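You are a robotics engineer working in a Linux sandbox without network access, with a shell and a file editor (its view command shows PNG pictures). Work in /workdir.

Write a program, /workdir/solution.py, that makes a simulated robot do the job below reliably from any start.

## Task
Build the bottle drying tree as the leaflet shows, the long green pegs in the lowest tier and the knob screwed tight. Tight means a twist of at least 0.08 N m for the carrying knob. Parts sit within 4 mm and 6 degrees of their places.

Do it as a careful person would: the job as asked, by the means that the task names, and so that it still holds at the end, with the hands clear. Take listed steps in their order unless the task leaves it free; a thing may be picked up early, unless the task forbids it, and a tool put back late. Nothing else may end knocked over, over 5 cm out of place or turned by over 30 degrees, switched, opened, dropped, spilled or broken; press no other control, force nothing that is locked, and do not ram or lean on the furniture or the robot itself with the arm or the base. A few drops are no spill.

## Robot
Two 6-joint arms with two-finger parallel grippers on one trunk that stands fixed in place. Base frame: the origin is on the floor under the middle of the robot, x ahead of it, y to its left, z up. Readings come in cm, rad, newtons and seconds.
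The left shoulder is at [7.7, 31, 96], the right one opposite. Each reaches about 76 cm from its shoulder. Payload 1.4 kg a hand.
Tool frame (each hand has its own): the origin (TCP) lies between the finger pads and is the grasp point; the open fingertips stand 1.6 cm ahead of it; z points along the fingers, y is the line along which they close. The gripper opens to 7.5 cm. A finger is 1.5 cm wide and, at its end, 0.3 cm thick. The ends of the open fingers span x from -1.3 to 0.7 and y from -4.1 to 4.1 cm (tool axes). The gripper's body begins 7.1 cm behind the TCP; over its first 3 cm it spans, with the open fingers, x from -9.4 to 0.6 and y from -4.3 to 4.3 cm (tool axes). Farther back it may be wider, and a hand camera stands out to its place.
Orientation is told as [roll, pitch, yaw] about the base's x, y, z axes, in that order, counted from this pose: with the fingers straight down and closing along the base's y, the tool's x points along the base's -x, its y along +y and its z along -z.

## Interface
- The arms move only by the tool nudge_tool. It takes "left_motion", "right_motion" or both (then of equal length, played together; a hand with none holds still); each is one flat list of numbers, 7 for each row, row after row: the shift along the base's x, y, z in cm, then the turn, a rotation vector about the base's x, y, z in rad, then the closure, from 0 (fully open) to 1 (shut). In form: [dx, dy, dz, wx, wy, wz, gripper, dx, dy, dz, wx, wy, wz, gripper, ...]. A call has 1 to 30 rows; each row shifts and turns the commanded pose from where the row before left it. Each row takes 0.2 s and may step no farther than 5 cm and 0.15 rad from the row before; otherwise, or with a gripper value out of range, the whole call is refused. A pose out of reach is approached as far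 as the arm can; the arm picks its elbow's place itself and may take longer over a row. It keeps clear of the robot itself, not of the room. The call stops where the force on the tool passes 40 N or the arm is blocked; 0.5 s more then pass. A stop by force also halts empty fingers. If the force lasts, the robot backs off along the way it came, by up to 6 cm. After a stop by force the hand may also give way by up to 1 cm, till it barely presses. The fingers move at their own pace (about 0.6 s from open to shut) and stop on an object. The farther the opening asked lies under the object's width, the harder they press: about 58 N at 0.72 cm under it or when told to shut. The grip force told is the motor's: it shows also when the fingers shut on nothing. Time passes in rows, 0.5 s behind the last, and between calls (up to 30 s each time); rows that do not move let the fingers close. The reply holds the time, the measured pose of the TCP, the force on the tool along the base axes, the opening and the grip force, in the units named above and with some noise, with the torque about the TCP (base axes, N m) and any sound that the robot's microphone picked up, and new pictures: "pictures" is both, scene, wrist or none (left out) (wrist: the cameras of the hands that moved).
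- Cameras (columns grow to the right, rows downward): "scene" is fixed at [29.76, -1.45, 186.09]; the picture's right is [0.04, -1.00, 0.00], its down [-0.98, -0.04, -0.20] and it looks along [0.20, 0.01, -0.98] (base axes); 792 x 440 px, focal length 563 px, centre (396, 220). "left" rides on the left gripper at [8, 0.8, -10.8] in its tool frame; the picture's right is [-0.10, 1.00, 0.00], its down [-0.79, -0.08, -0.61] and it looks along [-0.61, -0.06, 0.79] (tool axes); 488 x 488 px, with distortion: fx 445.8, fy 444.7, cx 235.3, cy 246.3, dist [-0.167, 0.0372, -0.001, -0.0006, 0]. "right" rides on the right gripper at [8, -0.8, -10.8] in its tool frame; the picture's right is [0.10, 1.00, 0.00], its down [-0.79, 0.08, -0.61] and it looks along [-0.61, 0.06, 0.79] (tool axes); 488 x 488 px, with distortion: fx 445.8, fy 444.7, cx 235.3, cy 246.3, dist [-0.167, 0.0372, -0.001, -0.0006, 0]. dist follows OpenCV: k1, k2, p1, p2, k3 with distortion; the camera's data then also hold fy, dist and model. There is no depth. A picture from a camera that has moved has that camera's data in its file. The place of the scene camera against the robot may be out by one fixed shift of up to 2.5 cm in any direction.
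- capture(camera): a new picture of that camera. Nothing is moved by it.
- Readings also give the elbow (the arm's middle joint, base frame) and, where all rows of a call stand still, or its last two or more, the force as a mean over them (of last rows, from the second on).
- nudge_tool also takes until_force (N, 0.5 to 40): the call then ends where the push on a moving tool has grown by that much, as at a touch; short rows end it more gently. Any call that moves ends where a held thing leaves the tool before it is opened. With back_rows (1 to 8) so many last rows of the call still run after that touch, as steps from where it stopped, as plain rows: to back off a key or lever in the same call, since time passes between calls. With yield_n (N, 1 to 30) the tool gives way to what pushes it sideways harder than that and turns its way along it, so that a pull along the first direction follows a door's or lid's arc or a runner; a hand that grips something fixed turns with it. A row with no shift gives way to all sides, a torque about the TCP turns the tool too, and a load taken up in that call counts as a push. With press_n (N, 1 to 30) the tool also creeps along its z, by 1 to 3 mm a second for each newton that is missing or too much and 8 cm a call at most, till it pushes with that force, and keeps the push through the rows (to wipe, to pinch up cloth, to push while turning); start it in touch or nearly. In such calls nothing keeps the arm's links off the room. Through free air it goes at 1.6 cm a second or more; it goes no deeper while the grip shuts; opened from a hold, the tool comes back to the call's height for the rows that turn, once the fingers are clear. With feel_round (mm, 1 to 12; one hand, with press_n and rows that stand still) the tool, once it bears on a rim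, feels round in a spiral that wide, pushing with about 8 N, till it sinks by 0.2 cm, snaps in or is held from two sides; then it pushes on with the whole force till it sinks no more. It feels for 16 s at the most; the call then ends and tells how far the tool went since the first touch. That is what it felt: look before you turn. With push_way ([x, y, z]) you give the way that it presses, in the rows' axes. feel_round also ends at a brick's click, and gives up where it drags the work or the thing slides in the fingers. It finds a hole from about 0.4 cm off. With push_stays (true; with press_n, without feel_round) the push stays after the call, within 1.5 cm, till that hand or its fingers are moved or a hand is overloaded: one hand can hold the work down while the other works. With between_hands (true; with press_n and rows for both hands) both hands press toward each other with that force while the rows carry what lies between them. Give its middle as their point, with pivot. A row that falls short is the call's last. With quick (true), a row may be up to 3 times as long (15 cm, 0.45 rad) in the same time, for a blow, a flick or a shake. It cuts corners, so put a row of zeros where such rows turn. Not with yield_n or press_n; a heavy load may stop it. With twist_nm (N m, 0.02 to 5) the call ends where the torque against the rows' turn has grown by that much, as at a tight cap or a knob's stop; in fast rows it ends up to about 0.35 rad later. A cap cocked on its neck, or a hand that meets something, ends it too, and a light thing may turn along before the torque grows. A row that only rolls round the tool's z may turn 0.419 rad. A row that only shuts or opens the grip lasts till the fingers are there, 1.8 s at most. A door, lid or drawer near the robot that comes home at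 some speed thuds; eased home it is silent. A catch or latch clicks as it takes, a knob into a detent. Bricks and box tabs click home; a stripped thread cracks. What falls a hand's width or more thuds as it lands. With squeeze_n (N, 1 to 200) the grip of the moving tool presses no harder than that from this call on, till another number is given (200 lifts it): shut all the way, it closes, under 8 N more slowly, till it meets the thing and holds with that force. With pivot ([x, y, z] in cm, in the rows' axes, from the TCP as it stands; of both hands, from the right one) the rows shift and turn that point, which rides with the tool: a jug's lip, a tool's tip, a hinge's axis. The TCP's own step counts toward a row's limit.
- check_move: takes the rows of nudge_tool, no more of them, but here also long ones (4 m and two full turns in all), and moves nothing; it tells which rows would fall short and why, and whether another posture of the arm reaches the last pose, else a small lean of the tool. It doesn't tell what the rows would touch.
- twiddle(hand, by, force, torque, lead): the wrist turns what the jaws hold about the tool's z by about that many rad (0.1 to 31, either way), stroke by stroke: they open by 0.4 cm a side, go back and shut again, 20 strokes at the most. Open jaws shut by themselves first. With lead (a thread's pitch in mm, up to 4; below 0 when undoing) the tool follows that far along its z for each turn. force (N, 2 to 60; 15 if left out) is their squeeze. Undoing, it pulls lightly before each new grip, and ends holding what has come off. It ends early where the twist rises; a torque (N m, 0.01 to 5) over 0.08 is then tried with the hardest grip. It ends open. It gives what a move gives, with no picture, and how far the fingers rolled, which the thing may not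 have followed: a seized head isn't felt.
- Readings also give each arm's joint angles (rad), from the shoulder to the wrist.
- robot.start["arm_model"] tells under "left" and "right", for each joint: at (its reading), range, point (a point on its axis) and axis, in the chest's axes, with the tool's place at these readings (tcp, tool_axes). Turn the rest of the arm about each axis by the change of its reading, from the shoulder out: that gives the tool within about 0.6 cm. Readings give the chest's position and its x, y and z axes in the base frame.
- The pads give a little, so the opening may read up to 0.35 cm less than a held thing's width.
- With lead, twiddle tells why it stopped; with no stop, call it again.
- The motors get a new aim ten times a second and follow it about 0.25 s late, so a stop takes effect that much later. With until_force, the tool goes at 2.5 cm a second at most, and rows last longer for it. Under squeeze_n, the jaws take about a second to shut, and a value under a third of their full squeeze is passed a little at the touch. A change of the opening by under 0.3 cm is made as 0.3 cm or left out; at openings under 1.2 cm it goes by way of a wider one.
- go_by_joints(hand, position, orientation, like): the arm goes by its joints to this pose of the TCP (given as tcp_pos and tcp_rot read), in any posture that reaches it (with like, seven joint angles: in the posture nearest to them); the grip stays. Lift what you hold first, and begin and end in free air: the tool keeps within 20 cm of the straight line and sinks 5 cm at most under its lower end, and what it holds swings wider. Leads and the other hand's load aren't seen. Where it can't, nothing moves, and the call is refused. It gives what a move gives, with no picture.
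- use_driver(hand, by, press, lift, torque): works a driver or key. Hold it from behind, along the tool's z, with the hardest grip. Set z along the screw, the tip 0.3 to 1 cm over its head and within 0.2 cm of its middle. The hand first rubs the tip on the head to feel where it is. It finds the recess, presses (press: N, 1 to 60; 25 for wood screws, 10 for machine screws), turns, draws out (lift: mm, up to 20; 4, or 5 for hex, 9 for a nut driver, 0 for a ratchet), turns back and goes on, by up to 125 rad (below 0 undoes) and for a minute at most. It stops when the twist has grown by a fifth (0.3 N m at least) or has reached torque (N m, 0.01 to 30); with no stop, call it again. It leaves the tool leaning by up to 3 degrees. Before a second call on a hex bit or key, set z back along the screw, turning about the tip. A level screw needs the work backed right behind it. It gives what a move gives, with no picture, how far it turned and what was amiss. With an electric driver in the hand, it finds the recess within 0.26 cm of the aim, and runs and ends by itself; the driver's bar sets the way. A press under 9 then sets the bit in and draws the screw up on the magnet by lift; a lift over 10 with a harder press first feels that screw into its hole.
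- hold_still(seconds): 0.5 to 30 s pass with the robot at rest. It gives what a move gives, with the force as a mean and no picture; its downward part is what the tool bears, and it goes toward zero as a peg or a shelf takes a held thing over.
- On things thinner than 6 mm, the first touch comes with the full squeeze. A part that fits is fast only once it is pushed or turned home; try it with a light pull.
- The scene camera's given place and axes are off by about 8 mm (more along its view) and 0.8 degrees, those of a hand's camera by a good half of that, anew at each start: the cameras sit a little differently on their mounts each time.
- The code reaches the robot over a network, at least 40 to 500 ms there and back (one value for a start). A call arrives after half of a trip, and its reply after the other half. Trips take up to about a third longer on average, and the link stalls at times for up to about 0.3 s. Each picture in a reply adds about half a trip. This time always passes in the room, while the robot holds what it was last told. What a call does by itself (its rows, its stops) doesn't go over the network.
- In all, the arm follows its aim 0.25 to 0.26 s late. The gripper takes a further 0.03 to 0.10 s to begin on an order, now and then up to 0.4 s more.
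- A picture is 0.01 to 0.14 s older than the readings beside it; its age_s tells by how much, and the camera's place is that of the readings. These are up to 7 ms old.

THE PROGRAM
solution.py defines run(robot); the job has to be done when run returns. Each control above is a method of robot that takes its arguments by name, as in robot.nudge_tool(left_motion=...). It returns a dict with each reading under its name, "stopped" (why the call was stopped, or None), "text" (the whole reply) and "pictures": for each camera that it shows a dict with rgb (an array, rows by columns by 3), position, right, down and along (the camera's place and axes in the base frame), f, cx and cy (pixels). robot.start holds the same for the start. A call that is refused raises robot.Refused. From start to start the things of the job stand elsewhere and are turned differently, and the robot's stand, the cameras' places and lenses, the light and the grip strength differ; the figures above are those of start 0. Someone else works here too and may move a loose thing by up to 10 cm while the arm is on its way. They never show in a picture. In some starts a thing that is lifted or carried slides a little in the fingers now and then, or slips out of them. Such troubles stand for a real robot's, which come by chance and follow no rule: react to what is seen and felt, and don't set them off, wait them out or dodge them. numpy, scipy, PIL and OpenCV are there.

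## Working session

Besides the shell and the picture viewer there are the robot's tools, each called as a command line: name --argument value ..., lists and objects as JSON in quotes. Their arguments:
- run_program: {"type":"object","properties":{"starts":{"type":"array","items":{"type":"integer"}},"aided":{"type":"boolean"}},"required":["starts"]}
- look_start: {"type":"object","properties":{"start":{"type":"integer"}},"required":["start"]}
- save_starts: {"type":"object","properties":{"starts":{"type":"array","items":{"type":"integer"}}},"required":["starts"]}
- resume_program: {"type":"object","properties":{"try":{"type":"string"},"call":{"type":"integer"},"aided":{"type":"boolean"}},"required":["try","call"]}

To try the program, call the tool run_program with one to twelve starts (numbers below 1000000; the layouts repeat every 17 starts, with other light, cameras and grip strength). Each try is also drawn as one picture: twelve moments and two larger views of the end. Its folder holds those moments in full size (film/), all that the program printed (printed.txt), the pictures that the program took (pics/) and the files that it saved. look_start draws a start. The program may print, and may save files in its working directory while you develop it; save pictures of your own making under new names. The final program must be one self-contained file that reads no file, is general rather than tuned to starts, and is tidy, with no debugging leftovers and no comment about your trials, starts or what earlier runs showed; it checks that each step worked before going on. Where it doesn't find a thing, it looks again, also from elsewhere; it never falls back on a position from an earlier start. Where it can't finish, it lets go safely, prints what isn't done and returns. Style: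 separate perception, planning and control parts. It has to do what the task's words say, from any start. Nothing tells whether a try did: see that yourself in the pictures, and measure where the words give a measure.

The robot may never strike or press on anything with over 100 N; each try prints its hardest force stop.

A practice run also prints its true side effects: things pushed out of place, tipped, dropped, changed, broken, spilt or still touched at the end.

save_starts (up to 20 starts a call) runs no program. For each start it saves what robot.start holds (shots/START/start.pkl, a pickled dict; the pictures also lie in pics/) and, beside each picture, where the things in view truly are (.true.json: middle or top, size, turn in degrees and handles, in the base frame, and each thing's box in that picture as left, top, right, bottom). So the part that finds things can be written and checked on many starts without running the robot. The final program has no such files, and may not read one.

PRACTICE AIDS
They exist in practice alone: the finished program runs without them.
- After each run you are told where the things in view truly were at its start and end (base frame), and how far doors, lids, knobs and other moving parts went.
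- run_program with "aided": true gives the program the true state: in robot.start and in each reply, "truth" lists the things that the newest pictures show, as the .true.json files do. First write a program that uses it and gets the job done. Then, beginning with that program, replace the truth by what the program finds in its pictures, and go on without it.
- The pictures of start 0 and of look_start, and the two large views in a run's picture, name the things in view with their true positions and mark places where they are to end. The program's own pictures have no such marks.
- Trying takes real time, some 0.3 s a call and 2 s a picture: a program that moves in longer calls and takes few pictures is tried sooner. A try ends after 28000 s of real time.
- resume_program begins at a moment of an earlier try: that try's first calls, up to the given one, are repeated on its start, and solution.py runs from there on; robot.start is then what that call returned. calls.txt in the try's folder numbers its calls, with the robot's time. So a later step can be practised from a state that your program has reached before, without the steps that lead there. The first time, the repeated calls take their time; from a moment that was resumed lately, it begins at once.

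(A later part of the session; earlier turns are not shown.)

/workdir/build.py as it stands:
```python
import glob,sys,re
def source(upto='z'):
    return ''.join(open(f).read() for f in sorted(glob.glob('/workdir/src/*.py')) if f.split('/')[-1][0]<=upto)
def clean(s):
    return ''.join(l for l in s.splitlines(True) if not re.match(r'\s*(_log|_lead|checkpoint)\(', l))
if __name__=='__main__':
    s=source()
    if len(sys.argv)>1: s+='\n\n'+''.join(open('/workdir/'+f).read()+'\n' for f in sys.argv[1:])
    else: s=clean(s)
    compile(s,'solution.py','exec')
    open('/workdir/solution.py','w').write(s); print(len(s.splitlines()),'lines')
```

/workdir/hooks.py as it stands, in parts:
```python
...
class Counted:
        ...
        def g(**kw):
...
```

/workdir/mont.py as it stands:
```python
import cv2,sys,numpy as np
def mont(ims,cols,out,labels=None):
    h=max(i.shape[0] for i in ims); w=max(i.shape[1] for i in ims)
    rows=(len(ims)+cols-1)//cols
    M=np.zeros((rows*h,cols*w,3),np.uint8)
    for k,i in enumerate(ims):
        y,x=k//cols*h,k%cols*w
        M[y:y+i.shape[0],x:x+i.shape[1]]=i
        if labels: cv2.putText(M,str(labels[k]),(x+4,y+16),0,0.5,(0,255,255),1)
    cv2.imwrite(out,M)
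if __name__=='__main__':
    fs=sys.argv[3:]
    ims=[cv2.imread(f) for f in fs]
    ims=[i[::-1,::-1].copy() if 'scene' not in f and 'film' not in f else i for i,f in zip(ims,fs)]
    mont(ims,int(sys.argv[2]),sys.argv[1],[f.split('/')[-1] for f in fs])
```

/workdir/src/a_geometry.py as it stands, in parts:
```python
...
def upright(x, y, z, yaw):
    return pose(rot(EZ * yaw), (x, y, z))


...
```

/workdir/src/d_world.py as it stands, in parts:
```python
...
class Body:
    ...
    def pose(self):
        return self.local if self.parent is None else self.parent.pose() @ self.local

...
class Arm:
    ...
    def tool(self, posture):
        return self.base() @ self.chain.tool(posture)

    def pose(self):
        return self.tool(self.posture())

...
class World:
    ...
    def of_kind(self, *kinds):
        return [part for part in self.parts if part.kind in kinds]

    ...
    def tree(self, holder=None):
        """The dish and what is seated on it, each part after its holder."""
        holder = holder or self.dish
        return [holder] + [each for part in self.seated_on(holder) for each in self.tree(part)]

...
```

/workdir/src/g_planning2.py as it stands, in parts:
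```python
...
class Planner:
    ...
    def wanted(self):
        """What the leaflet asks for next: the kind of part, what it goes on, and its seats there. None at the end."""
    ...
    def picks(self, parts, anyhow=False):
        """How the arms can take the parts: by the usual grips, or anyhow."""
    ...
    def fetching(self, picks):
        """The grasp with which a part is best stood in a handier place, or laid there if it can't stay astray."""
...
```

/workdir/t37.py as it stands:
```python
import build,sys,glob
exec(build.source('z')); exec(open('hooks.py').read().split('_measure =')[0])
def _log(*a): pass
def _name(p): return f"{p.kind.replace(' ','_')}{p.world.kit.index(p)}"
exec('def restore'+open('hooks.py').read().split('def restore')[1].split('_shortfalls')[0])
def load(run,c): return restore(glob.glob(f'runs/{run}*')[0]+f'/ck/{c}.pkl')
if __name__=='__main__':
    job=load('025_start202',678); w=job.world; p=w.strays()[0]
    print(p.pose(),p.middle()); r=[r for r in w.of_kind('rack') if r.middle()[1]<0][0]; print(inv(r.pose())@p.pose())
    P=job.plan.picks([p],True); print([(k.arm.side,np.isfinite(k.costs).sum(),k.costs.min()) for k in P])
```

```bash
cd /workdir && cat src/i_job.py
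```

```text
# =============================================================================
# Control 2: looking, taking, seating and screwing
# =============================================================================

TIGHT_TWIST, THREAD_PITCH, KNOB_SQUEEZE = 0.08, 0.175, 20
STARTED, WELL_IN = 0.15, 0.8
SLIDES = np.array([upright(0.0, 0.0, -down, yaw) for down in (0.0, 1.5, 3.0) for yaw in np.radians(range(-45, 45, 15))])
SWINGS = np.radians(range(-60, 61, 15))


class Skills:
    def __init__(self, robot):
        self.world = World(robot.start)
        self.rig, self.stock, self.plan = Rig(robot, self.world), Stock(self.world), Planner(self.world)
        self.hands, self.doubted = list(self.rig.hands.values()), set()

    # ----- moving and looking -----

    def other(self, hand):
        return next(each for each in self.hands if each is not hand)

    def hands_for(self, place):
        """Both hands, the nearer one first."""
        return sorted(self.hands, key=lambda hand: np.linalg.norm(place - hand.arm.chain.root))

    def go(self, hand, posture):
        route = Room(self.world, hand.arm, hand.arm.opening).route(posture)
        if route is None:
            raise Trouble(f"the {hand.side} arm has no free way")
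        hand.travel(route)

    def park(self, *hands):
        """Takes hands out of the way; one that holds something stays over the table."""
        for hand in hands:
            posture = LADEN if self.world.held_by(hand.arm) else PARKED
            if np.abs(hand.arm.posture() - posture).max() > 0.15:
                self.go(hand, posture)

    def look(self, hand, part):
        """Takes a picture with the hand's camera, and measures a part and what it rests on."""
        sight = self.rig.sight(hand.side)
        for each in [*self.world.under(part), part]:
            sight.measure(each)
        return sight

    def tour(self, hand, marks, count, distances, elevations, visited):
        """Pictures of some marks from postures that are easy, yet unlike those visited."""
        for _ in range(count):
            self.park(self.other(hand))
            postures, costs, _ = viewpoints(self.world, hand.arm, marks, distances, elevations)
            if not len(postures) or self.world.held_by(hand.arm):
                return
            if visited:
                costs = costs - 1.5 * np.linalg.norm(postures[:, None] - visited, axis=2).min(1)
            visited.append(postures[costs.argmin()])
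            self.go(hand, visited[-1])
            sight = self.rig.sight(hand.side)
            self.stock.survey(sight)
            self.stock.note(sight)
            yield sight

    def post(self, helper, hand, frame):
        """Sets the helping hand's camera to watch the other hand's work along the frame's z."""
        marks = carry(frame, np.arange(5)[:, None] * EZ)
        posture = watching_post(self.world, helper.arm, marks, hand.arm.camera.pose()[:3, 3])
        if posture is not None:
            self.go(helper, posture)

    def jolt(self, part, across, yaw):
        """Allows for an unseen move of the thing on the table that a part belongs to."""
        [*self.world.under(part), part][0].loosen(spread_of(across, 0.0, 0.0, yaw))

    # ----- taking a part and putting it down -----

    def reach_for(self, grasp):
        """Brings the open fingers round a part, after a look from close by."""
        hand, arm, part = self.rig.hands[grasp.arm.side], grasp.arm, grasp.part
        hand.open_to(grasp.grips.opening)
        self.go(hand, arm.solve(part.pose() @ grasp.tool @ shift(-EZ * STAND_OFF)))
        if not self.look(hand, part).sees(part):
            raise Trouble(f"the {part.kind} is not seen where it was", part)
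        goal, hand.grips = part.pose() @ grasp.tool, grasp.grips
        hand.glide(goal @ shift(-EZ * 2.5), 1.5)
        hand.glide(goal, 0.7, free=not grasp.grips.dip)
        _log("REACH", _name(part), (inv(goal) @ arm.pose())[:3, 3] * 10)
        return hand

    def shut(self, hand, part, squeeze=FULL_SQUEEZE):
        width = hand.open_to(0.0, squeeze)
        if width < PEG_RADIUS and part not in self.world.tree():
            self.stock.reject(part)
        if not hand.holds_fast():
            raise Trouble(f"the fingers shut to {width:.1f} cm on the {part.kind}", part)

    def withdraw(self, hand):
        """Opens the fingers and draws them back from what they were round."""
        hand.open_to(hand.grips.opening)
        hand.grips = None
        hand.glide(hand.arm.pose() @ shift(-EZ * STAND_OFF), 1.5)

    def pick(self, grasp):
        hand, arm, part, grips = self.reach_for(grasp), grasp.arm, grasp.part, grasp.grips
        self.shut(hand, part)
        self.jolt(part, 0.15, 0.02)
        lift, grip = LIFT * part.way_out(), inv(arm.pose()) @ part.pose() @ grips.flipped @ grips.handle
        grip[1, 3] = 0.0
        grip[:3, :3] = aligning(grip[:3, 2], unit(grip[:3, 2] * [1, 0, 1])) @ grip[:3, :3]
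        part.attach(arm, grip @ inv(grips.handle), 0.0)
        self.loosen_grip(hand, part)
        hand.deliveries = 0
        hand.glide(shift(lift) @ arm.pose(), 0.8, free=False)
        return hand

    def loosen_grip(self, hand, part, scale=1.0):
        """Allows for a slide of the held part between the pads."""
        spread = np.diag(np.square([0.25, 0.08, 0.25, 0.015, 0.05, 0.015]))
        axis = (part.local @ hand.grips.handle)[:3, 2]
        if "tier" in part.kind:
            spread[3:, 3:] += 0.04 ** 2 * np.outer(axis, axis)
        part.loosen(spread * scale ** 2, hand.grips.handle[:3, 3])

    def see_held(self, hand, part, watchers, base=None):
        """Measures how the part lies in the fingers, searching ever more widely, and where its base stands."""
        slides = SLIDES if "tier" in part.kind else [np.eye(4)]
        for scale, swings in ((1.0, [0.0]), (2.0, SWINGS), (6.0, [0.0])):
            self.loosen_grip(hand, part, scale)
            sights = [self.look(each, base) if base else self.rig.sight(each.side) for each in watchers]
            pads = shift((part.local @ hand.grips.handle)[:3, 3])
            places = [pads @ spin(EY * swing) @ inv(pads) @ part.local @ slide for swing in swings for slide in slides]
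            if len(places) > 1:
                choose_place(sights, part, places, [part])
            if any([sight.measure(part) for sight in sights]):
                return base is None or any(sight.sees(base) for sight in sights)
        raise Trouble(f"the {part.kind} is not seen in the hand")

    def set_down(self, hand, part):
        """Stands the held part on a free and handy place of the table, or else lays it there."""
        world, arm, table = self.world, hand.arm, self.world.table
        with contextlib.suppress(Trouble):
            self.see_held(hand, part, [hand])
        ways = (True,) if part.kind in PEG_LENGTHS else (False, True)
        spot = next(filter(None, (self.plan.spot(arm, part, part.local, hand.grips, lying) for lying in ways)), None)
        if spot is None:
            raise Trouble(f"there is no place to put the {part.kind} down")
        place = inv(table.pose()) @ spot[1]
        _log("DOWN", _name(part), place[:3, 3], np.degrees(np.arccos(np.clip(place[2, 2], -1, 1))))
        self.go(hand, arm.solve(shift(EZ * HOVER) @ spot[1] @ inv(part.local)))
        with contextlib.suppress(Trouble):
            self.see_held(hand, part, [hand])
        hand.glide(shift(-EZ * 0.3) @ table.pose() @ place @ inv(part.local), 0.5, free=False)
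        hand.open_to(hand.grips.opening)
        if place[2, 2] > 0.9:
            part.attach(table, righted(place), spread_of(0.4, 0.01, 0.002, 0.1))
        else:
            part.attach(table, place, spread_of(0.6, 0.1, 0.05, 0.1))
        self.withdraw(hand)
        if not self.look(hand, part).sees(part):
            raise Trouble(f"the {part.kind} is not seen where it was put down", part)
        if part in world.strays():
            raise Trouble(f"the {part.kind} could not be stood up")

    # ----- putting a part into its seat -----

    def enter(self, hand, part, base, mouth):
        """Starts the held part into the mouth of its seat, after rehearsing the way just short of it."""
        arm, helper, trim, planned = hand.arm, self.other(hand), np.zeros(3), part.local

        def tool_at(height):
            return base.pose() @ mouth @ shift(trim + EZ * height) @ inv(part.local)

        def offset():
            return (inv(base.pose() @ mouth) @ part.pose())[:3, 3]

        self.post(helper, hand, base.pose() @ mouth)
        for _ in range(5):
            if not self.see_held(hand, part, [helper, hand], base):
                raise Trouble(f"the {base.kind} is not seen where it was", base)
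            ends = arm.solve(np.array([tool_at(1.8), tool_at(-FITTINGS[part.kind].depth)]))
            turned = np.linalg.norm(gap(part.local, planned)[3:])
            if not hand.holds_fast() or turned > 0.25 or Room(self.world, arm, arm.opening).slack(ends).min() < -0.03:
                raise Trouble(f"the {part.kind} has slid in the fingers")
            _log("seen", offset() * 10)
            hand.glide(tool_at(1.8), 0.7)
            for gain in (0.9, 0.5):
                hand.run_up(tool_at(1.8), tool_at(0.5))
                miss = offset() - EZ * 0.5
                trim -= gain * miss * [1, 1, 0.5]
                _log("rehearsed", miss * 10)
                if gain > 0.8:
                    self.look(helper, base).measure(part)
            hand.run_up(tool_at(1.4), tool_at(-0.6))
            _log("ENTER", _name(part), _, offset() * 10)
            if -offset()[2] > STARTED + 1.5 * max(np.hypot(*offset()[:2]) - 0.2, 0.0):
                return
            hand.glide(tool_at(1.8), 0.7, free=False)
            self.jolt(base, 0.2, 0.015)
        raise Trouble(f"the {part.kind} doesn't go in")

    def sink(self, hand, part, base, seat):
        """Takes a started part down its seat, the knob onto its thread. Tells how high it still stands."""
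        arm, helper, depth, is_knob = hand.arm, self.other(hand), FITTINGS[part.kind].depth, part.kind == "knob"
        for beyond in (0.2, 0.5):
            if is_knob:
                pivot = part.pose()[:3, 3]
                angle = self.plan.free_turn(arm, pivot, arm.pose(), [part])
                hand.glide(arc(pivot, arm.pose(), -angle, [1.0], -beyond * EZ)[0, 0], 1.2, free=False)
            else:
                hand.glide(base.pose() @ seat @ shift(-EZ * beyond) @ inv(part.local), 0.4, free=False)
            self.jolt(base, 0.3, 0.02)
            self.see_held(hand, part, [helper, hand] if is_knob else [helper], base)
            place = inv(base.pose() @ seat) @ part.pose()
            height, aside = place[2, 3], np.hypot(*carry(place, EZ * depth)[:2])
            _log("BOTTOM", place[:3, 3] * 10, aside * 10)
            if aside > 0.8 or height > depth - STARTED:
                raise Trouble(f"the {part.kind} has missed its seat", base)
            if is_knob or height < 0.25:
                return height
        if height > depth - WELL_IN:
            raise Trouble(f"the {part.kind} sticks in the mouth of its seat", base)
        return height

    def insert(self, hand, part, base, seat):
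        """Carries the held part to its seat, puts it in, and looks whether it sits there."""
        helper, mouth = self.other(hand), seat @ shift(EZ * FITTINGS[part.kind].depth)
        hover = base.pose() @ mouth @ shift(EZ * HOVER) @ inv(part.local)
        self.go(hand, hand.arm.solve(hover))
        try:
            self.enter(hand, part, base, mouth)
            height = self.sink(hand, part, base, seat)
        except Trouble:
            out = (base.pose() @ mouth)[:3, 2]
            hand.glide(shift(out * np.dot(out, gap(hover, hand.arm.pose())[:3])) @ hand.arm.pose(), 0.7, free=False)
            raise
        hand.open_to(hand.grips.opening)
        drop = 0.0 if part.kind == "knob" else height / 2
        spread = spread_of(0.04, 0.15 + abs(drop), 0.02 + 0.06 * abs(drop), 0.03 * ("tier" in part.kind))
        part.settle(base, seat, spread, height - drop)
        self.doubted.add(part)
        self.withdraw(hand)
        self.jolt(base, 0.15, 0.01)
        if any([self.look(each, part).sees(part) for each in (helper, hand)]):
            self.doubted.remove(part)
        _log("SEATED", _name(part), part not in self.doubted, base.kind, part.misfit() * [10, 10, 10, 57, 57, 57])
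        self.park(helper, hand)

    # ----- moving the tree, and screwing -----

    def move_tree(self, angle, drift):
        """Turns and shifts the tree on the table by its uppermost tier, as far as one easy stroke goes."""
        dish = self.world.dish
        moves = [(share * np.clip(angle, -QUARTER, QUARTER), share * drift) for share in (1.0, 0.7, 0.5, 0.3)]
        for angle, drift in moves:
            grasp = self.plan.turning(angle, drift)
            if grasp and grasp.cost < 3 * EASY:
                break
        if grasp is None:
            raise Trouble("the tree can't be moved")
        _log("MOVE", np.degrees(angle), drift, grasp.arm.side, grasp.cost)
        hand, arm, tier = self.reach_for(grasp), grasp.arm, grasp.part
        self.shut(hand, tier)
        self.doubted.update(self.world.strays())
        shares = eased(max(abs(angle) / 0.08, np.linalg.norm(drift) / 0.7))
        hand.follow(arm.solve(arc(dish.pose()[:3, 3], arm.pose(), angle, shares, drift)[0]), free=False)
        dish.local = shift(drift) @ dish.local @ spin(EZ * angle)
        dish.loosen(spread_of(0.4 + 0.04 * np.linalg.norm(drift), 0.0, 0.0, 0.07))
        tier.loosen(spread_of(0.02, 0.1, 0.005, 0.04))
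        self.withdraw(hand)
        if not self.look(hand, tier).sees(tier):
            self.doubted.add(dish)
        self.park(hand)

    def follow_tree(self, hand, knob, sweep):
        """Measures the tree after a stroke. Tells how far it has turned along, and whether the knob was seen."""
        dish, before = self.world.dish, heading(self.world.dish.pose())
        for tier in self.world.tiers():
            tier.settle(tier.parent, tier.seat, spread_of(0.03, 0.03, 0.008, 0.02))
        self.jolt(dish, 0.4, 0.0)
        knob.loosen(spread_of(0.02, 0.05, 0.005, 0.0))
        sights = [self.rig.sight("scene"), self.rig.sight(hand.side)]
        measure_tree(sights, -np.arange(0.0, sweep + 0.1, 0.1))
        return wrap(before - heading(dish.pose())), sights[1].measure(knob)

    def screw(self, knob):
        """Turns the knob down stroke by stroke, till it twists far harder than it has to or takes the tree along.
        Tells the twist of the last stroke."""
        stroke = self.plan.stroke(knob)
        if stroke is None:
            raise Trouble("the knob can't be reached for turning")
        grasp, sweep = stroke
        _log("STROKE", grasp.arm.side, np.degrees(sweep), np.degrees(np.arccos(-grasp.tool[2, 2])), grasp.cost)
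        first = pose(knob.pose()[:3, :3]) @ grasp.tool
        hand, idle, signs, blind = self.reach_for(grasp), [], 0, 0

        def tool_at(angle, sink=0.0):
            return shift(knob.pose()[:3, 3] - sink * EZ) @ spin(-EZ * angle) @ first

        for _ in range(int(2.0 * STUD_HEIGHT / THREAD_PITCH * 2 * np.pi / sweep)):
            if np.linalg.norm(gap(tool_at(0.0), hand.arm.pose())[:3]) > 0.3:
                hand.glide(tool_at(0.0))
            self.shut(hand, knob, KNOB_SQUEEZE)
            hand.glide(tool_at(sweep, 0.2), 1.5, free=False)
            twist = hand.twist() - np.median(idle or [0.05])
            idle += [hand.twist()] if knob.misfit()[2] > THREAD_PITCH else []
            hand.open_to(grasp.grips.opening)
            hand.glide(tool_at(0.0), 1.8)
            followed, seen = self.follow_tree(hand, knob, sweep)
            signs = signs + 1 if twist > 2 * TIGHT_TWIST or followed > 0.3 * sweep else 0
            blind = 0 if seen else blind + 1
            _log("SCREW", round(knob.misfit()[2] * 10, 2), "twist", round(twist, 2), "followed", round(np.degrees(followed), 1), signs, blind)
            if signs == 2 or blind == 3:
                break
        self.withdraw(hand)
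        self.park(hand)
        if signs < 2:
            raise Trouble("the knob hasn't come tight", knob)
        return twist


# =============================================================================
# The job
# =============================================================================

MOST_STEPS, MOST_SETBACKS = 90, 8
MOST_SHIFT, MOST_TILT = 0.4, np.radians(6)
SEARCH_PLACES = [(x, y) for y in (-42.0, -15.0, 15.0, 42.0) for x in (42.0, 66.0)]
NAMES = {"green": "long green peg", "white": "short white peg"}


class Job(Skills):
    def __init__(self, robot):
        super().__init__(robot)
        self.sought, self.searched_from = set(), {side: [] for side in SIDES}
        self.calibrated, self.homings, self.tight, self.done = False, 0, False, False

    # ----- knowing where everything is -----

    def take_stock(self):
        """Makes sure of where everything stands, looking again from elsewhere for what is missing."""
        world, stock = self.world, self.stock
        self.park(*self.hands)
        sight = self.rig.sight("scene")
        stock.check(sight)
        stock.gather(sight)
        self.inspect()
        if set(world.lost()) - (set() if self.plan.setbacks else self.sought):
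            self.search()
        self.sought = set(world.lost())
        self.park(*self.hands)
        missing = [part.kind for part in world.lost() if part.kind not in PEG_LENGTHS]
        if missing:
            raise Trouble("not found: " + ", ".join(missing))
        stock.conclude()

    def calibrate(self):
        """Learns how the arms and their cameras differ from their readings, in views of the kit from all round."""
        for hand in self.hands:
            list(self.tour(hand, carry(self.world.dish.pose(), [4 * EZ]), 6, (30.0, 38.0, 46.0), (35, 50, 65, 80), []))
        self.calibrated = True

    def views_of(self, part):
        """Close views of a part from several sides."""
        marks = carry(part.pose(), part.shape.core[::len(part.shape.core) // 8 + 1])
        elevations = (35, 45, 55) if part.parent is self.world.table else (20, 35, 50, 65)
        for hand in self.hands_for(part.middle()):
            distances = np.array([23.0, 27.0, 33.0]) + 0.6 * min(part.shape.girth, 10.0)
            yield from self.tour(hand, marks, 3, distances, elevations, [])

    def inspect(self):
        """Looks at the parts that are newly found or in doubt, and gives up those that are not there."""
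        world, stock = self.world, self.stock
        while True:
            parts = [part for part in world.parts if part in self.doubted or part in stock.finds]
            if not parts:
                return
            part = min(parts, key=lambda part: (part is not world.dish, len(world.under(part)), part.middle()[1]))
            needed, misses = 2 if part in stock.finds else 1, 0
            for sight in self.views_of(part):
                self.doubted -= {each for each in parts if sight.sees(each)}
                needed, misses = needed - stock.confirms(sight, part), misses + sight.misses(part)
                _log("   view", _name(part), round(stock.sureness(sight.fits[part], part), 2) if sight.sees(part) else None)
                if not needed or misses == 3:
                    break
            self.doubted.discard(part)
            _log("INSPECTED", DEV["calls"], _name(part), "needed", needed, "misses", misses, part.middle(), part.pose()[:3, 2])
            if needed and part in stock.finds:
                stock.reject(part)
            elif needed and misses > 1 and (part.parent is world.table or not world.seated_on(part)):
                part.lose()
            elif part is world.dish and not self.calibrated:
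                self.calibrate()
            stock.finds.pop(part, None)

    def search(self):
        """Looks over the table with the hands' cameras, first where the missing parts were last."""
        world = self.world
        hint = np.clip(world.lost()[0].middle()[:2], (42.0, -50.0), (70.0, 50.0))
        places = sorted(SEARCH_PLACES, key=lambda place: np.linalg.norm(place - hint))
        in_dish = [(world.dish.middle()[:2], rank) for rank in (0, 1) if world.dish.placed and world.area]
        for place, rank in [(hint, 0), *in_dish, *((place, 0) for place in places), (hint, 0)]:
            if not world.lost():
                return
            marks = np.array([[*place, TABLE_HEIGHT + 2.0]])
            hand = self.hands_for(marks[0])[rank]
            for sight in self.tour(hand, marks, 1, (36.0, 44.0, 52.0), (45, 55, 65, 80), self.searched_from[hand.side]):
                self.stock.gather(sight)
                self.inspect()

    # ----- building -----

    def deliver(self, hand):
        """Seats what the hand holds; puts it by if it isn't its turn, or if that can't be done from this grip."""
        world, part, wanted = self.world, self.world.held_by(hand.arm), self.plan.wanted()
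        goals, hand.deliveries = [], hand.deliveries + 1
        if wanted and wanted[0] == part.kind and hand.grips.central and hand.holds_fast() and hand.deliveries <= 3:
            goals.append(wanted[1:])
        if part.kind in PEG_LENGTHS and hand.deliveries <= 4:
            racks = sorted(world.of_kind("rack"), key=lambda rack: np.linalg.norm(rack.middle() - hand.arm.chain.root))
            goals += [(rack, world.free_seats(rack)) for rack in racks]
        for base, seats in goals:
            seat = self.plan.seating(part, hand.grips, base, seats)
            if seat is not None:
                return self.insert(hand, part, base, seat)
        self.set_down(hand, part)

    def clear_up(self):
        """Takes up a stray part, or turns the tree to get at one. Tells whether either could be done."""
        world, grasp = self.world, self.plan.salvage()
        _log("STRAY", DEV["calls"], [(_name(part), part.parent.kind) for part in world.strays()], grasp and (round(grasp.cost, 2), _name(grasp.part), grasp.arm.side, round(np.degrees(np.arccos(-grasp.tool[2, 2]))), grasp.grips.width))
        if grasp:
            self.deliver(self.pick(grasp))
            return True
        near = any(np.linalg.norm(part.middle() - world.dish.middle()) < 2 * DISH_RADIUS for part in world.strays())
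        angle = self.plan.turn_for(self.plan.salvage, None) if near and world.tiers() else 0.0
        if angle:
            self.move_tree(angle, np.zeros(3))
        return bool(angle)

    def bring(self, kind, base, seats):
        """Takes the next part, or first turns the tree or fetches the part where that makes it easier."""
        world, plan = self.world, self.plan
        parts = [part for part in world.of_kind(kind) if part not in world.tree() + world.strays()]
        picks = plan.picks(parts)
        grasp = plan.transfer(picks, base, seats)
        _log("BRING", kind, grasp and (round(grasp.cost, 2), _name(grasp.part), grasp.arm.side, round(np.degrees(np.arccos(-grasp.tool[2, 2])))))
        if kind in PEG_LENGTHS and (grasp is None or grasp.cost > EASY):
            angle = plan.turn_for(lambda: plan.transfer(picks, base, seats), grasp)
            if angle:
                return self.move_tree(angle, np.clip(plan.way_home(), -2.0, 2.0))
        if grasp is None:
            picks = plan.picks(parts, anyhow=True)
            grasp = plan.transfer(picks, base, seats) if kind in PEG_LENGTHS else plan.fetching(picks)
            _log("FETCH", grasp and (_name(grasp.part), grasp.arm.side, grasp.cost, grasp.grips.width))
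        if grasp is None:
            for part in world.strays() if plan.setbacks == 2 else ():
                self.stock.reject(part)
            raise Trouble(f"no {NAMES.get(kind, kind)} can be found and brought to the tree", *world.strays())
        self.deliver(self.pick(grasp))

    def tighten(self):
        """Screws the knob tight, and has every part of the tree measured anew."""
        tree = self.world.tree()
        twist = self.screw(self.world.of_kind("knob")[0])
        print(f"The knob has been turned home with a twist of {twist:.2f} N m.")
        self.tight, self.doubted = True, set(tree)
        for part in tree[1:]:
            part.settle(part.parent, part.seat, spread_of(0.05, 0.15, 0.015, 0.02 * ("tier" in part.kind)))

    def step(self):
        """Does the next thing that the leaflet asks for."""
        world, plan = self.world, self.plan
        self.take_stock()
        holder = next((hand for hand in self.hands if world.held_by(hand.arm)), None)
        self.tight = self.tight and world.of_kind("knob")[0] in world.tree()
        if holder:
            self.deliver(holder)
        elif world.strays() and self.clear_up():
            return
        elif world.tiers() and self.homings < 3 and np.linalg.norm(plan.way_home()) > 3.5:
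            self.homings += 1
            self.move_tree(0.0, plan.way_home())
        elif plan.wanted():
            self.bring(*plan.wanted())
        elif not self.tight:
            self.tighten()
        else:
            self.done = True

    def recover(self, trouble):
        """After trouble: notes what is in doubt or has left the fingers, and frees a hand that is round something."""
        world = self.world
        self.doubted.update(each for part in trouble.parts for each in [*world.under(part), part])
        for hand in self.hands:
            part = world.held_by(hand.arm)
            if part and hand.open_to(0.0) < PEG_RADIUS:
                part.lose()
                hand.grips = None
                self.doubted.update(each for each in world.parts
                                    if each.shape.girth > 2 and np.linalg.norm(each.middle() - part.middle()) < 20)
            elif part is None and hand.grips:
                self.withdraw(hand)

    def build(self):
        trouble = None
        for _ in range(MOST_STEPS):
            try:
                if trouble:
                    self.recover(trouble)
                self.step()
                trouble, self.plan.setbacks = None, 0
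                checkpoint(self, "step")
            except Trouble as setback:
                print("Setback:", setback)
                _log("TROUBLE", DEV["calls"], setback)
                trouble, self.plan.setbacks = setback, self.plan.setbacks + 1
                checkpoint(self, "trouble")
            if self.done or self.plan.setbacks > MOST_SETBACKS:
                break

    def let_go(self):
        """Puts down what a hand still holds, and takes both hands clear."""
        with contextlib.suppress(Trouble):
            self.recover(Trouble("the job is given up"))
            for hand in self.hands:
                if self.world.held_by(hand.arm):
                    self.set_down(hand, self.world.held_by(hand.arm))
        for hand in self.hands:
            with contextlib.suppress(Trouble):
                self.park(hand)

    def shortfalls(self):
        """What isn't done, as far as the robot has seen."""
        tree = self.world.tree()[1:]
        left = collections.Counter(NAMES.get(part.kind, part.kind) for part in self.world.kit[1:]
                                   if part.kind != "rack" and part not in tree)
        faults = [f"{count} x {name} not on the tree" for name, count in left.items()]
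        faults += [f"a {NAMES.get(part.kind, part.kind)} sits badly" for part in tree
                   if np.linalg.norm(part.misfit()[:3]) > MOST_SHIFT or np.linalg.norm(part.misfit()[3:5]) > MOST_TILT]
        return faults + ([] if self.tight else ["the knob is not screwed tight"])


def run(robot):
    job = Job(robot)
    try:
        job.build()
    finally:
        job.let_go()
        faults = job.shortfalls()
        print("Not done: " + "; ".join(faults) if faults else "The tree is built and the knob is tight.")
```

```bash
cd /workdir && cat ends.py; ls runs | tail -25; ls runs/033_start1011; cat runs/033_start1011/printed.txt; for d in runs/033_*; do echo $d $(ls $d/pics | wc -l) $(ls $d/pics | grep -c scene); done
```

```text
import sys,glob,cv2,numpy as np,json
from mont import mont
ims=[];labs=[]
for run in sorted(glob.glob(f'runs/{sys.argv[1]}*')):
    fs=sorted(glob.glob(run+'/pics/*.png'),key=lambda f:int(f.split('/')[-1].split('_')[0]))
    k=max(i for i,f in enumerate(fs) if 'scene' in f); fs=fs[k+1:]
    def green(f):
        im=cv2.imread(f).astype(int); return ((im[...,1]-np.maximum(im[...,0],im[...,2]))>12).sum()
    for f in (max(fs[:-1],key=green),fs[-1]):
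        im=cv2.imread(f)[::-1,::-1]; ims.append(cv2.resize((255*(im/255.)**0.8).astype(np.uint8),(320,320),interpolation=cv2.INTER_AREA)); labs.append(run[-4:]+' '+f.split('/')[-1][:-4])
mont(ims,int(sys.argv[2]) if len(sys.argv)>2 else 4,'v/a.png',labs)
029_start221
029_start222
030_start217
031_start217
032_start1000
032_start1001
032_start1002
032_start1003
032_start1004
032_start1005
032_start1006
032_start1007
032_start1008
032_start1009
033_start1010
033_start1011
033_start1012
033_start1013
033_start1014
033_start1015
033_start1016
033_start1017
033_start1018
033_start1019
034_start1011
calls.txt
film
film.png
pics
printed.txt
solution.py
Setback: the tier is not seen where it was
Setback: no tier can be found and brought to the tree
Setback: no tier can be found and brought to the tree
Setback: no tier can be found and brought to the tree
Setback: no tier can be found and brought to the tree
Setback: no tier can be found and brought to the tree
Setback: no tier can be found and brought to the tree
Setback: no tier can be found and brought to the tree
Setback: no tier can be found and brought to the tree
Setback: no tier can be found and brought to the tree
Not done: 8 x short white peg not on the tree; 1 x top tier not on the tree; 1 x tier not on the tree; 1 x knob not on the tree; the knob is not screwed tight
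runs/033_start1010 510 114
runs/033_start1011 184 36
runs/033_start1012 490 110
runs/033_start1013 500 110
runs/033_start1014 480 106
runs/033_start1015 478 108
runs/033_start1016 496 110
runs/033_start1017 484 110
runs/033_start1018 516 112
runs/033_start1019 474 106
```

```bash
cd /workdir && sed -i "s/    k=max(i for i,f in enumerate(fs) if 'scene' in f); fs=fs\[k+1:\]/    k=max(i for i,f in enumerate(fs) if 'scene' in f); fs=fs[k+1:] if len(fs)>k+2 else fs[-2:]/" ends.py && python3 ends.py 033_ && cat > t48.py <<'E'
from t37 import *
import os,time
job=load('034_start1011',218)
w=job.world
for p in w.of_kind('tier'): print(p.pose()[:3,3], p in w.tree(), p.parent.kind if hasattr(p.parent,'kind') else p.parent)
print(job.plan.wanted()[0], w.table.pose()[:3,3], w.area)
tier=[p for p in w.of_kind('tier') if p not in w.tree()][0]
print(tier.local[:3,3], w.arms['left'].chain.root,w.arms['left'].errors[21:24])
for x in (76,78,80,81,82,82.4,83,84,85,86):
  for yaw in (0.0,0.78):
    tier.local=upright(x-0.4,33-0.6,0,yaw); out=[]
    for sb in (0,3):
        job.plan.setbacks=sb; P=job.plan.picks([tier],True); g=job.plan.fetching(P)
        out.append(([(k.arm.side[0],k.grips.width,int(np.isfinite(k.costs).sum())) for k in P], g and (round(g.cost,1),g.grips.width,round(np.degrees(np.arccos(-g.tool[2,2]))))))
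    print(x,yaw,out)
E
python3 t48.py
```

```text
[59.32 16.55 73.75] False table
[50.55 -2.16 77.27] True dish
tier [ 0.    0.   73.76] (array([ 46.59, -42.91]), array([73.53, 31.15]))
[59.32 16.55  0.  ] [ 5.99 29.99 96.02] [-2.57 -0.39 -0.09]
76 0.0 [([('l', 3.8, 25), ('l', 1.9, 57), ('l', 1.9, 2)], (np.float64(0.9), 1.9, 57)), ([('l', 3.8, 32), ('l', 1.9, 1), ('l', 1.9, 59), ('l', 1.9, 3)], (np.float64(2.1), 1.9, 40))]
76 0.78 [([('l', 3.8, 25), ('l', 1.9, 10), ('l', 1.9, 15)], (np.float64(1.3), 3.8, 65)), ([('l', 3.8, 32), ('l', 1.9, 13), ('l', 1.9, 17)], (np.float64(2.2), 1.9, 64))]
78 0.0 [([('l', 3.8, 4), ('l', 1.9, 13)], (np.float64(1.2), 1.9, 58)), ([('l', 3.8, 8), ('l', 1.9, 15)], (np.float64(2.1), 1.9, 58))]
78 0.78 [([('l', 3.8, 4), ('l', 1.9, 4), ('l', 1.9, 6)], (np.float64(2.0), 1.9, 64)), ([('l', 3.8, 8), ('l', 1.9, 5), ('l', 1.9, 7)], (np.float64(3.2), 1.9, 64))]
80 0.0 [([], None), ([], None)]
80 0.78 [([('l', 1.9, 2)], (np.float64(3.2), 1.9, 66)), ([('l', 1.9, 2)], (np.float64(3.6), 1.9, 66))]
81 0.0 [([], None), ([], None)]
81 0.78 [([], None), ([], None)]
82 0.0 [([], None), ([], None)]
82 0.78 [([], None), ([], None)]
82.4 0.0 [([], None), ([], None)]
82.4 0.78 [([], None), ([], None)]
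83 0.0 [([], None), ([], None)]
83 0.78 [([], None), ([], None)]
84 0.0 [([], None), ([], None)]
84 0.78 [([], None), ([], None)]
85 0.0 [([], None), ([], None)]
85 0.78 [([], None), ([], None)]
86 0.0 [([], None), ([], None)]
86 0.78 [([], None), ([], None)]
```

View /workdir/v/a.png

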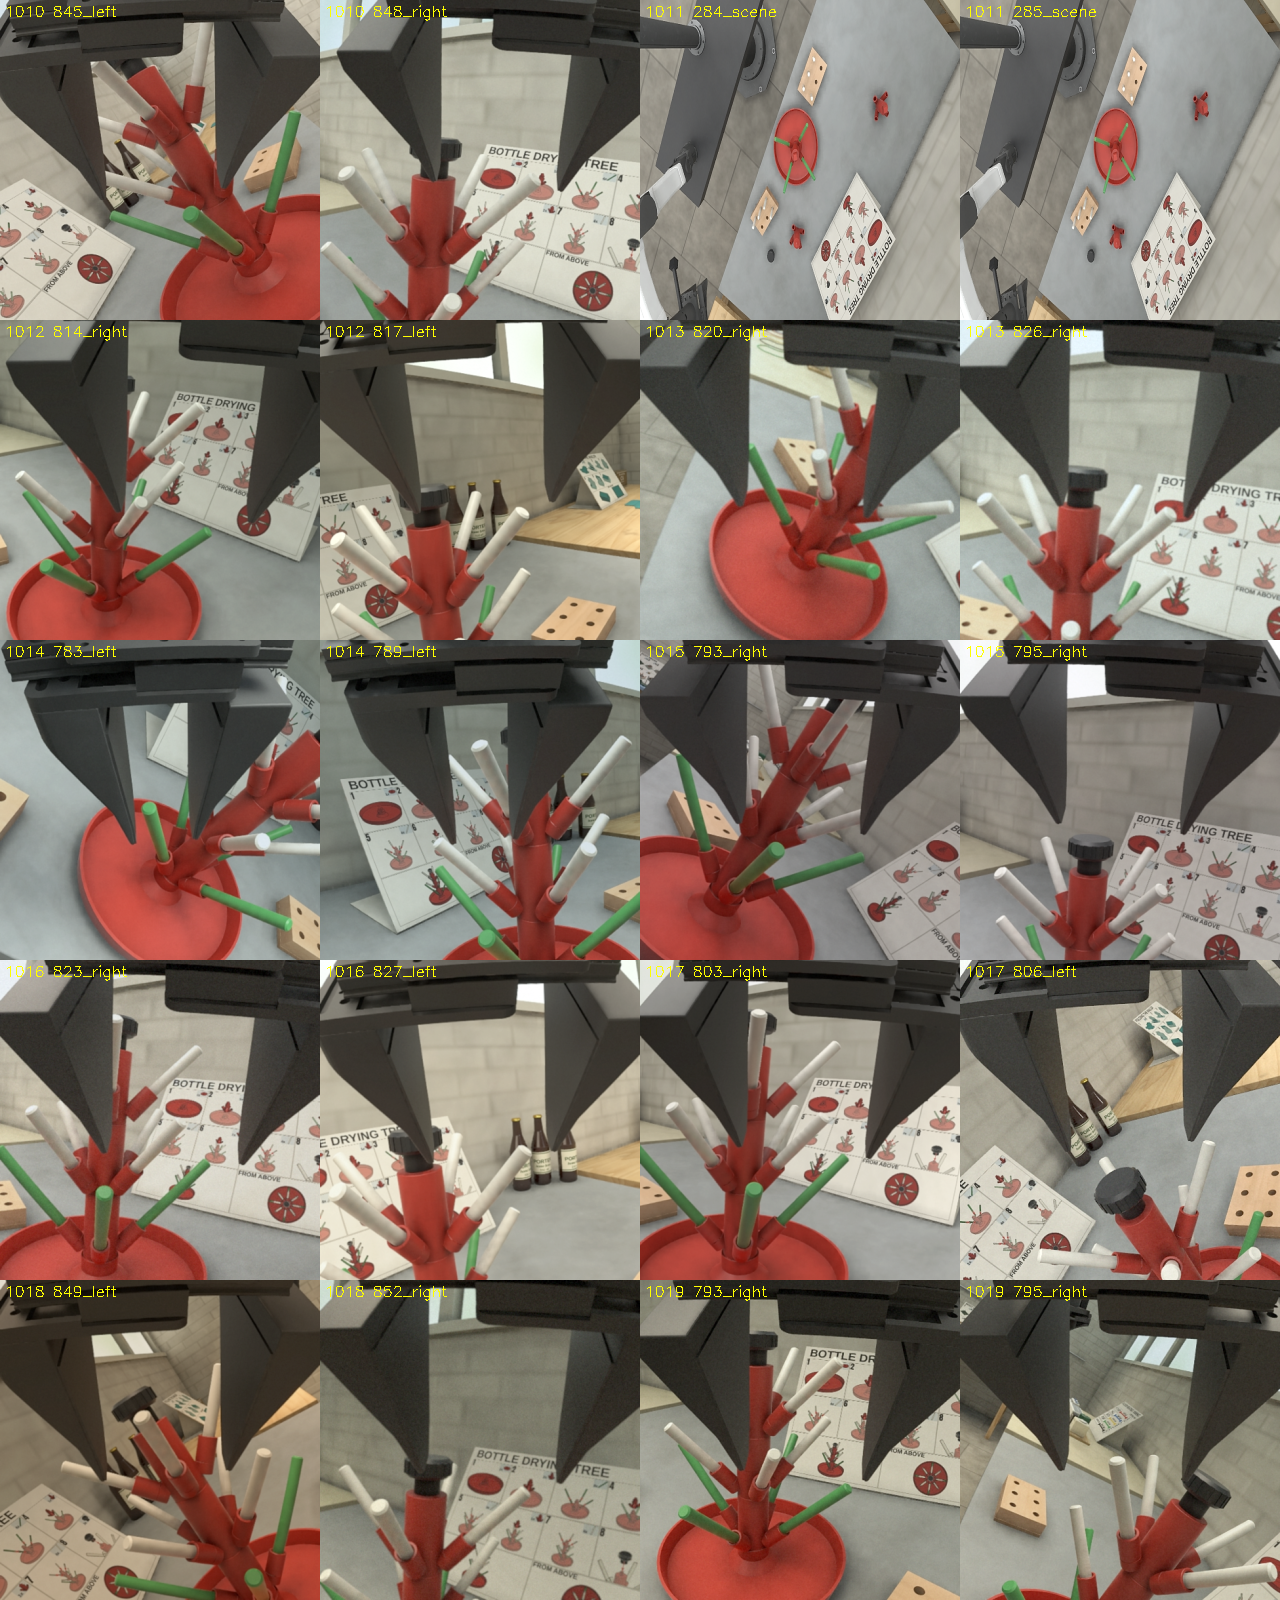

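```bash
cd /workdir && cat src/c_arm.py
```

```text
# =============================================================================
# The arm's kinematics
# =============================================================================

SIDES = ("left", "right")
REAL_JOINTS = [0, 1, 3, 4, 5, 6]
FINGERS_DOWN = np.diag([-1.0, 1.0, -1.0])
SHOULDER_OUT, UPPER_ARM, FOREARM, WRIST_DROP = 2.0, 26.4, np.array([24.5, 0.0, 6.0]), 7.4
TCP_FROM_WRIST = np.array([4.4, 0.0, 16.63])
FULL_OPENING = 7.5


class Chain:
    """One arm as its maker describes it. All methods also take stacks of postures."""

    def __init__(self, start, side):
        model = start["arm_model"][side]
        first, second = np.array(model["point"][:2])
        self.root = np.array(start["chest position"]) + [first[0], first[1], second[2]]
        self.sense = np.sign(model["axis"][0][2])
        self.low, self.high = np.array(model["range"])[REAL_JOINTS].T

    def links(self, q):
        """The frames of the six links; the last is the tool's."""
        q = np.moveaxis(np.asarray(q, float), -1, 0)
        turret = turns(2, self.sense * q[0])
        upper = turret @ turns(1, q[1])
        fore = turret @ turns(1, q[1] + q[2] - QUARTER)
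        bracket = turret @ turns(1, q[1] + q[2] + q[3] - np.pi)
        swivel = bracket @ turns(0, -self.sense * (q[4] - QUARTER))
        tool = swivel @ turns(2, -self.sense * q[5]) @ FINGERS_DOWN
        shoulder = self.root + turret[..., 0] * SHOULDER_OUT
        elbow = shoulder + upper[..., 2] * UPPER_ARM
        knuckle = elbow + fore @ FOREARM
        wrist = knuckle - bracket[..., 2] * WRIST_DROP
        return [poses(turret, self.root), poses(upper, shoulder), poses(fore, elbow), poses(bracket, knuckle),
                poses(swivel, wrist), poses(tool, wrist + tool @ TCP_FROM_WRIST)]

    def tool(self, q):
        return self.links(q)[5]

    def axes(self, q):
        """Points on the joints' axes, their directions, and the link frames, for one posture."""
        links = self.links(q)
        points = np.array([links[k][:3, 3] for k in (0, 1, 2, 3, 4, 4)])
        across = links[0][:3, 1]
        return points, np.array([self.sense * EZ, across, across, across, -self.sense * links[3][:3, 0],
                                 self.sense * links[5][:3, 2]]), links

    def jacobian(self, q):
        points, axes, links = self.axes(q)
        return np.vstack([cross(axes, links[5][:3, 3] - points).T, axes.T])

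    def gravity(self, q):
        """The torque in N m that the arm's weight puts on each joint."""
        points, axes, links = self.axes(q)
        centres = np.array([points[0], points[1:3].mean(0), points[2:4].mean(0), points[3:5].mean(0), points[4],
                            carry(links[5], (-4.0, 0.0, -9.0))])
        weights = np.array([0.0, 1.3, 0.9, 0.45, 0.35, 0.75])[:, None] * [0.0, 0.0, -0.0981]
        return np.array([cross(centres[k:] - points[k], weights[k:]).sum(0) @ axes[k] for k in range(6)])

    def solve(self, tool):
        """The posture for a tool pose; one that is out of reach comes out with a straight elbow."""
        wrist = tool[..., :3, 3] - tool[..., :3, :3] @ TCP_FROM_WRIST - self.root
        azimuth = np.arctan2(wrist[..., 1], wrist[..., 0])
        m = turns(2, -azimuth) @ tool[..., :3, :3] @ FINGERS_DOWN
        pitch = np.arctan2(m[..., 0, 2], m[..., 2, 2])
        lean, roll = -np.arcsin(np.clip(m[..., 1, 2], -1, 1)), np.arctan2(m[..., 1, 0], m[..., 1, 1])
        out = np.hypot(wrist[..., 0], wrist[..., 1]) - SHOULDER_OUT + WRIST_DROP * np.sin(pitch)
        up = wrist[..., 2] + WRIST_DROP * np.cos(pitch)
        length = np.linalg.norm(FOREARM)
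        bend = np.arccos(np.clip((out ** 2 + up ** 2 - UPPER_ARM ** 2 - length ** 2) / (2 * UPPER_ARM * length), -1, 1))
        shoulder = np.arctan2(out, up) - np.arctan2(length * np.sin(bend), UPPER_ARM + length * np.cos(bend))
        elbow = bend + np.arctan2(FOREARM[2], FOREARM[0])
        return np.stack([self.sense * azimuth, shoulder, elbow, wrap(pitch + np.pi - shoulder - elbow),
                         QUARTER - self.sense * lean, -self.sense * roll], -1)


def finger_balls():
    """Balls (x, y, z, radius) that fill the finger on the tool's +y side, its pad lying in y = 0."""
    balls = []
    for z, back, thickness in ((1.4, -0.9, 0.4), (0.5, -1.7, 0.55), (-0.5, -2.8, 0.8), (-1.6, -4.0, 1.25),
                               (-2.8, -5.4, 1.8), (-4.2, -7.6, 2.4), (-5.6, -9.4, 2.7)):
        radius = thickness / 2
        count = int(np.ceil((0.6 - back - thickness) / max(0.9, 1.2 * radius))) + 1
        balls += [(x, radius, z, radius) for x in np.linspace(0.6 - radius, back + radius, count)]
    return np.array(balls)


FINGER_BALLS = finger_balls()
PALM_BALLS = np.vstack([ball_row((x, -2.9, -7.2), (x, 2.9, -7.2), 1.7, 4) for x in (-8.0, -5.6, -3.2, -0.8)]
                       + [ball_row((-4.4, 0, -10.5), (-4.4, 0, -18.0), 3.1, 4),
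                          ball_row((-1.0, 0, -12.3), (6.8, 0, -12.3), 0.9, 7)])
LINK_BALLS = {1: ball_row((0, 0, 8.0), (0, 0, UPPER_ARM), 4.2, 5),
              2: np.r_[ball_row((3.0, 0, 5.0), FOREARM, 3.8, 6)],
              3: ball_row((4.5, 0, -WRIST_DROP), (8.0, 0, -WRIST_DROP), 3.4, 2)}
FINGER_SOLIDS = (block((-0.35, 0.25, 0.6), (1.1, 0.35, 1.1)) + block((-1.1, 0.55, -1.0), (1.8, 0.65, 1.0))
                 + block((-2.4, 1.0, -3.0), (3.1, 1.1, 1.1)) + block((-4.4, 1.35, -5.4), (5.1, 1.45, 1.4)))
PALM_SOLIDS = (block((-4.4, 0, -7.2), (5.1, 4.4, 1.7)) + rod((-4.4, 0, -8.5), (-4.4, 0, -20.0), 3.1)
               + block((3.0, 0, -12.6), (4.6, 0.9, 0.6)))
LINK_SOLIDS = {1: rod((0, 0, -4.0), (0, 0, UPPER_ARM + 4), 4.2), 2: rod((0, 0, 5.0), FOREARM + 3.5 * EX, 3.8),
               3: rod((3.0, 0, -WRIST_DROP), (10.0, 0, -WRIST_DROP), 3.4)}
ROBOT_BODY = block((-4.0, 0.0, 80.0), (20.5, 32.0, 21.0)) + block((-2.0, 0.0, 150.0), (12.0, 14.0, 50.0))
MIRROR = spin(EX * np.pi) @ np.diag([1.0, 1.0, -1.0, 1.0])
```

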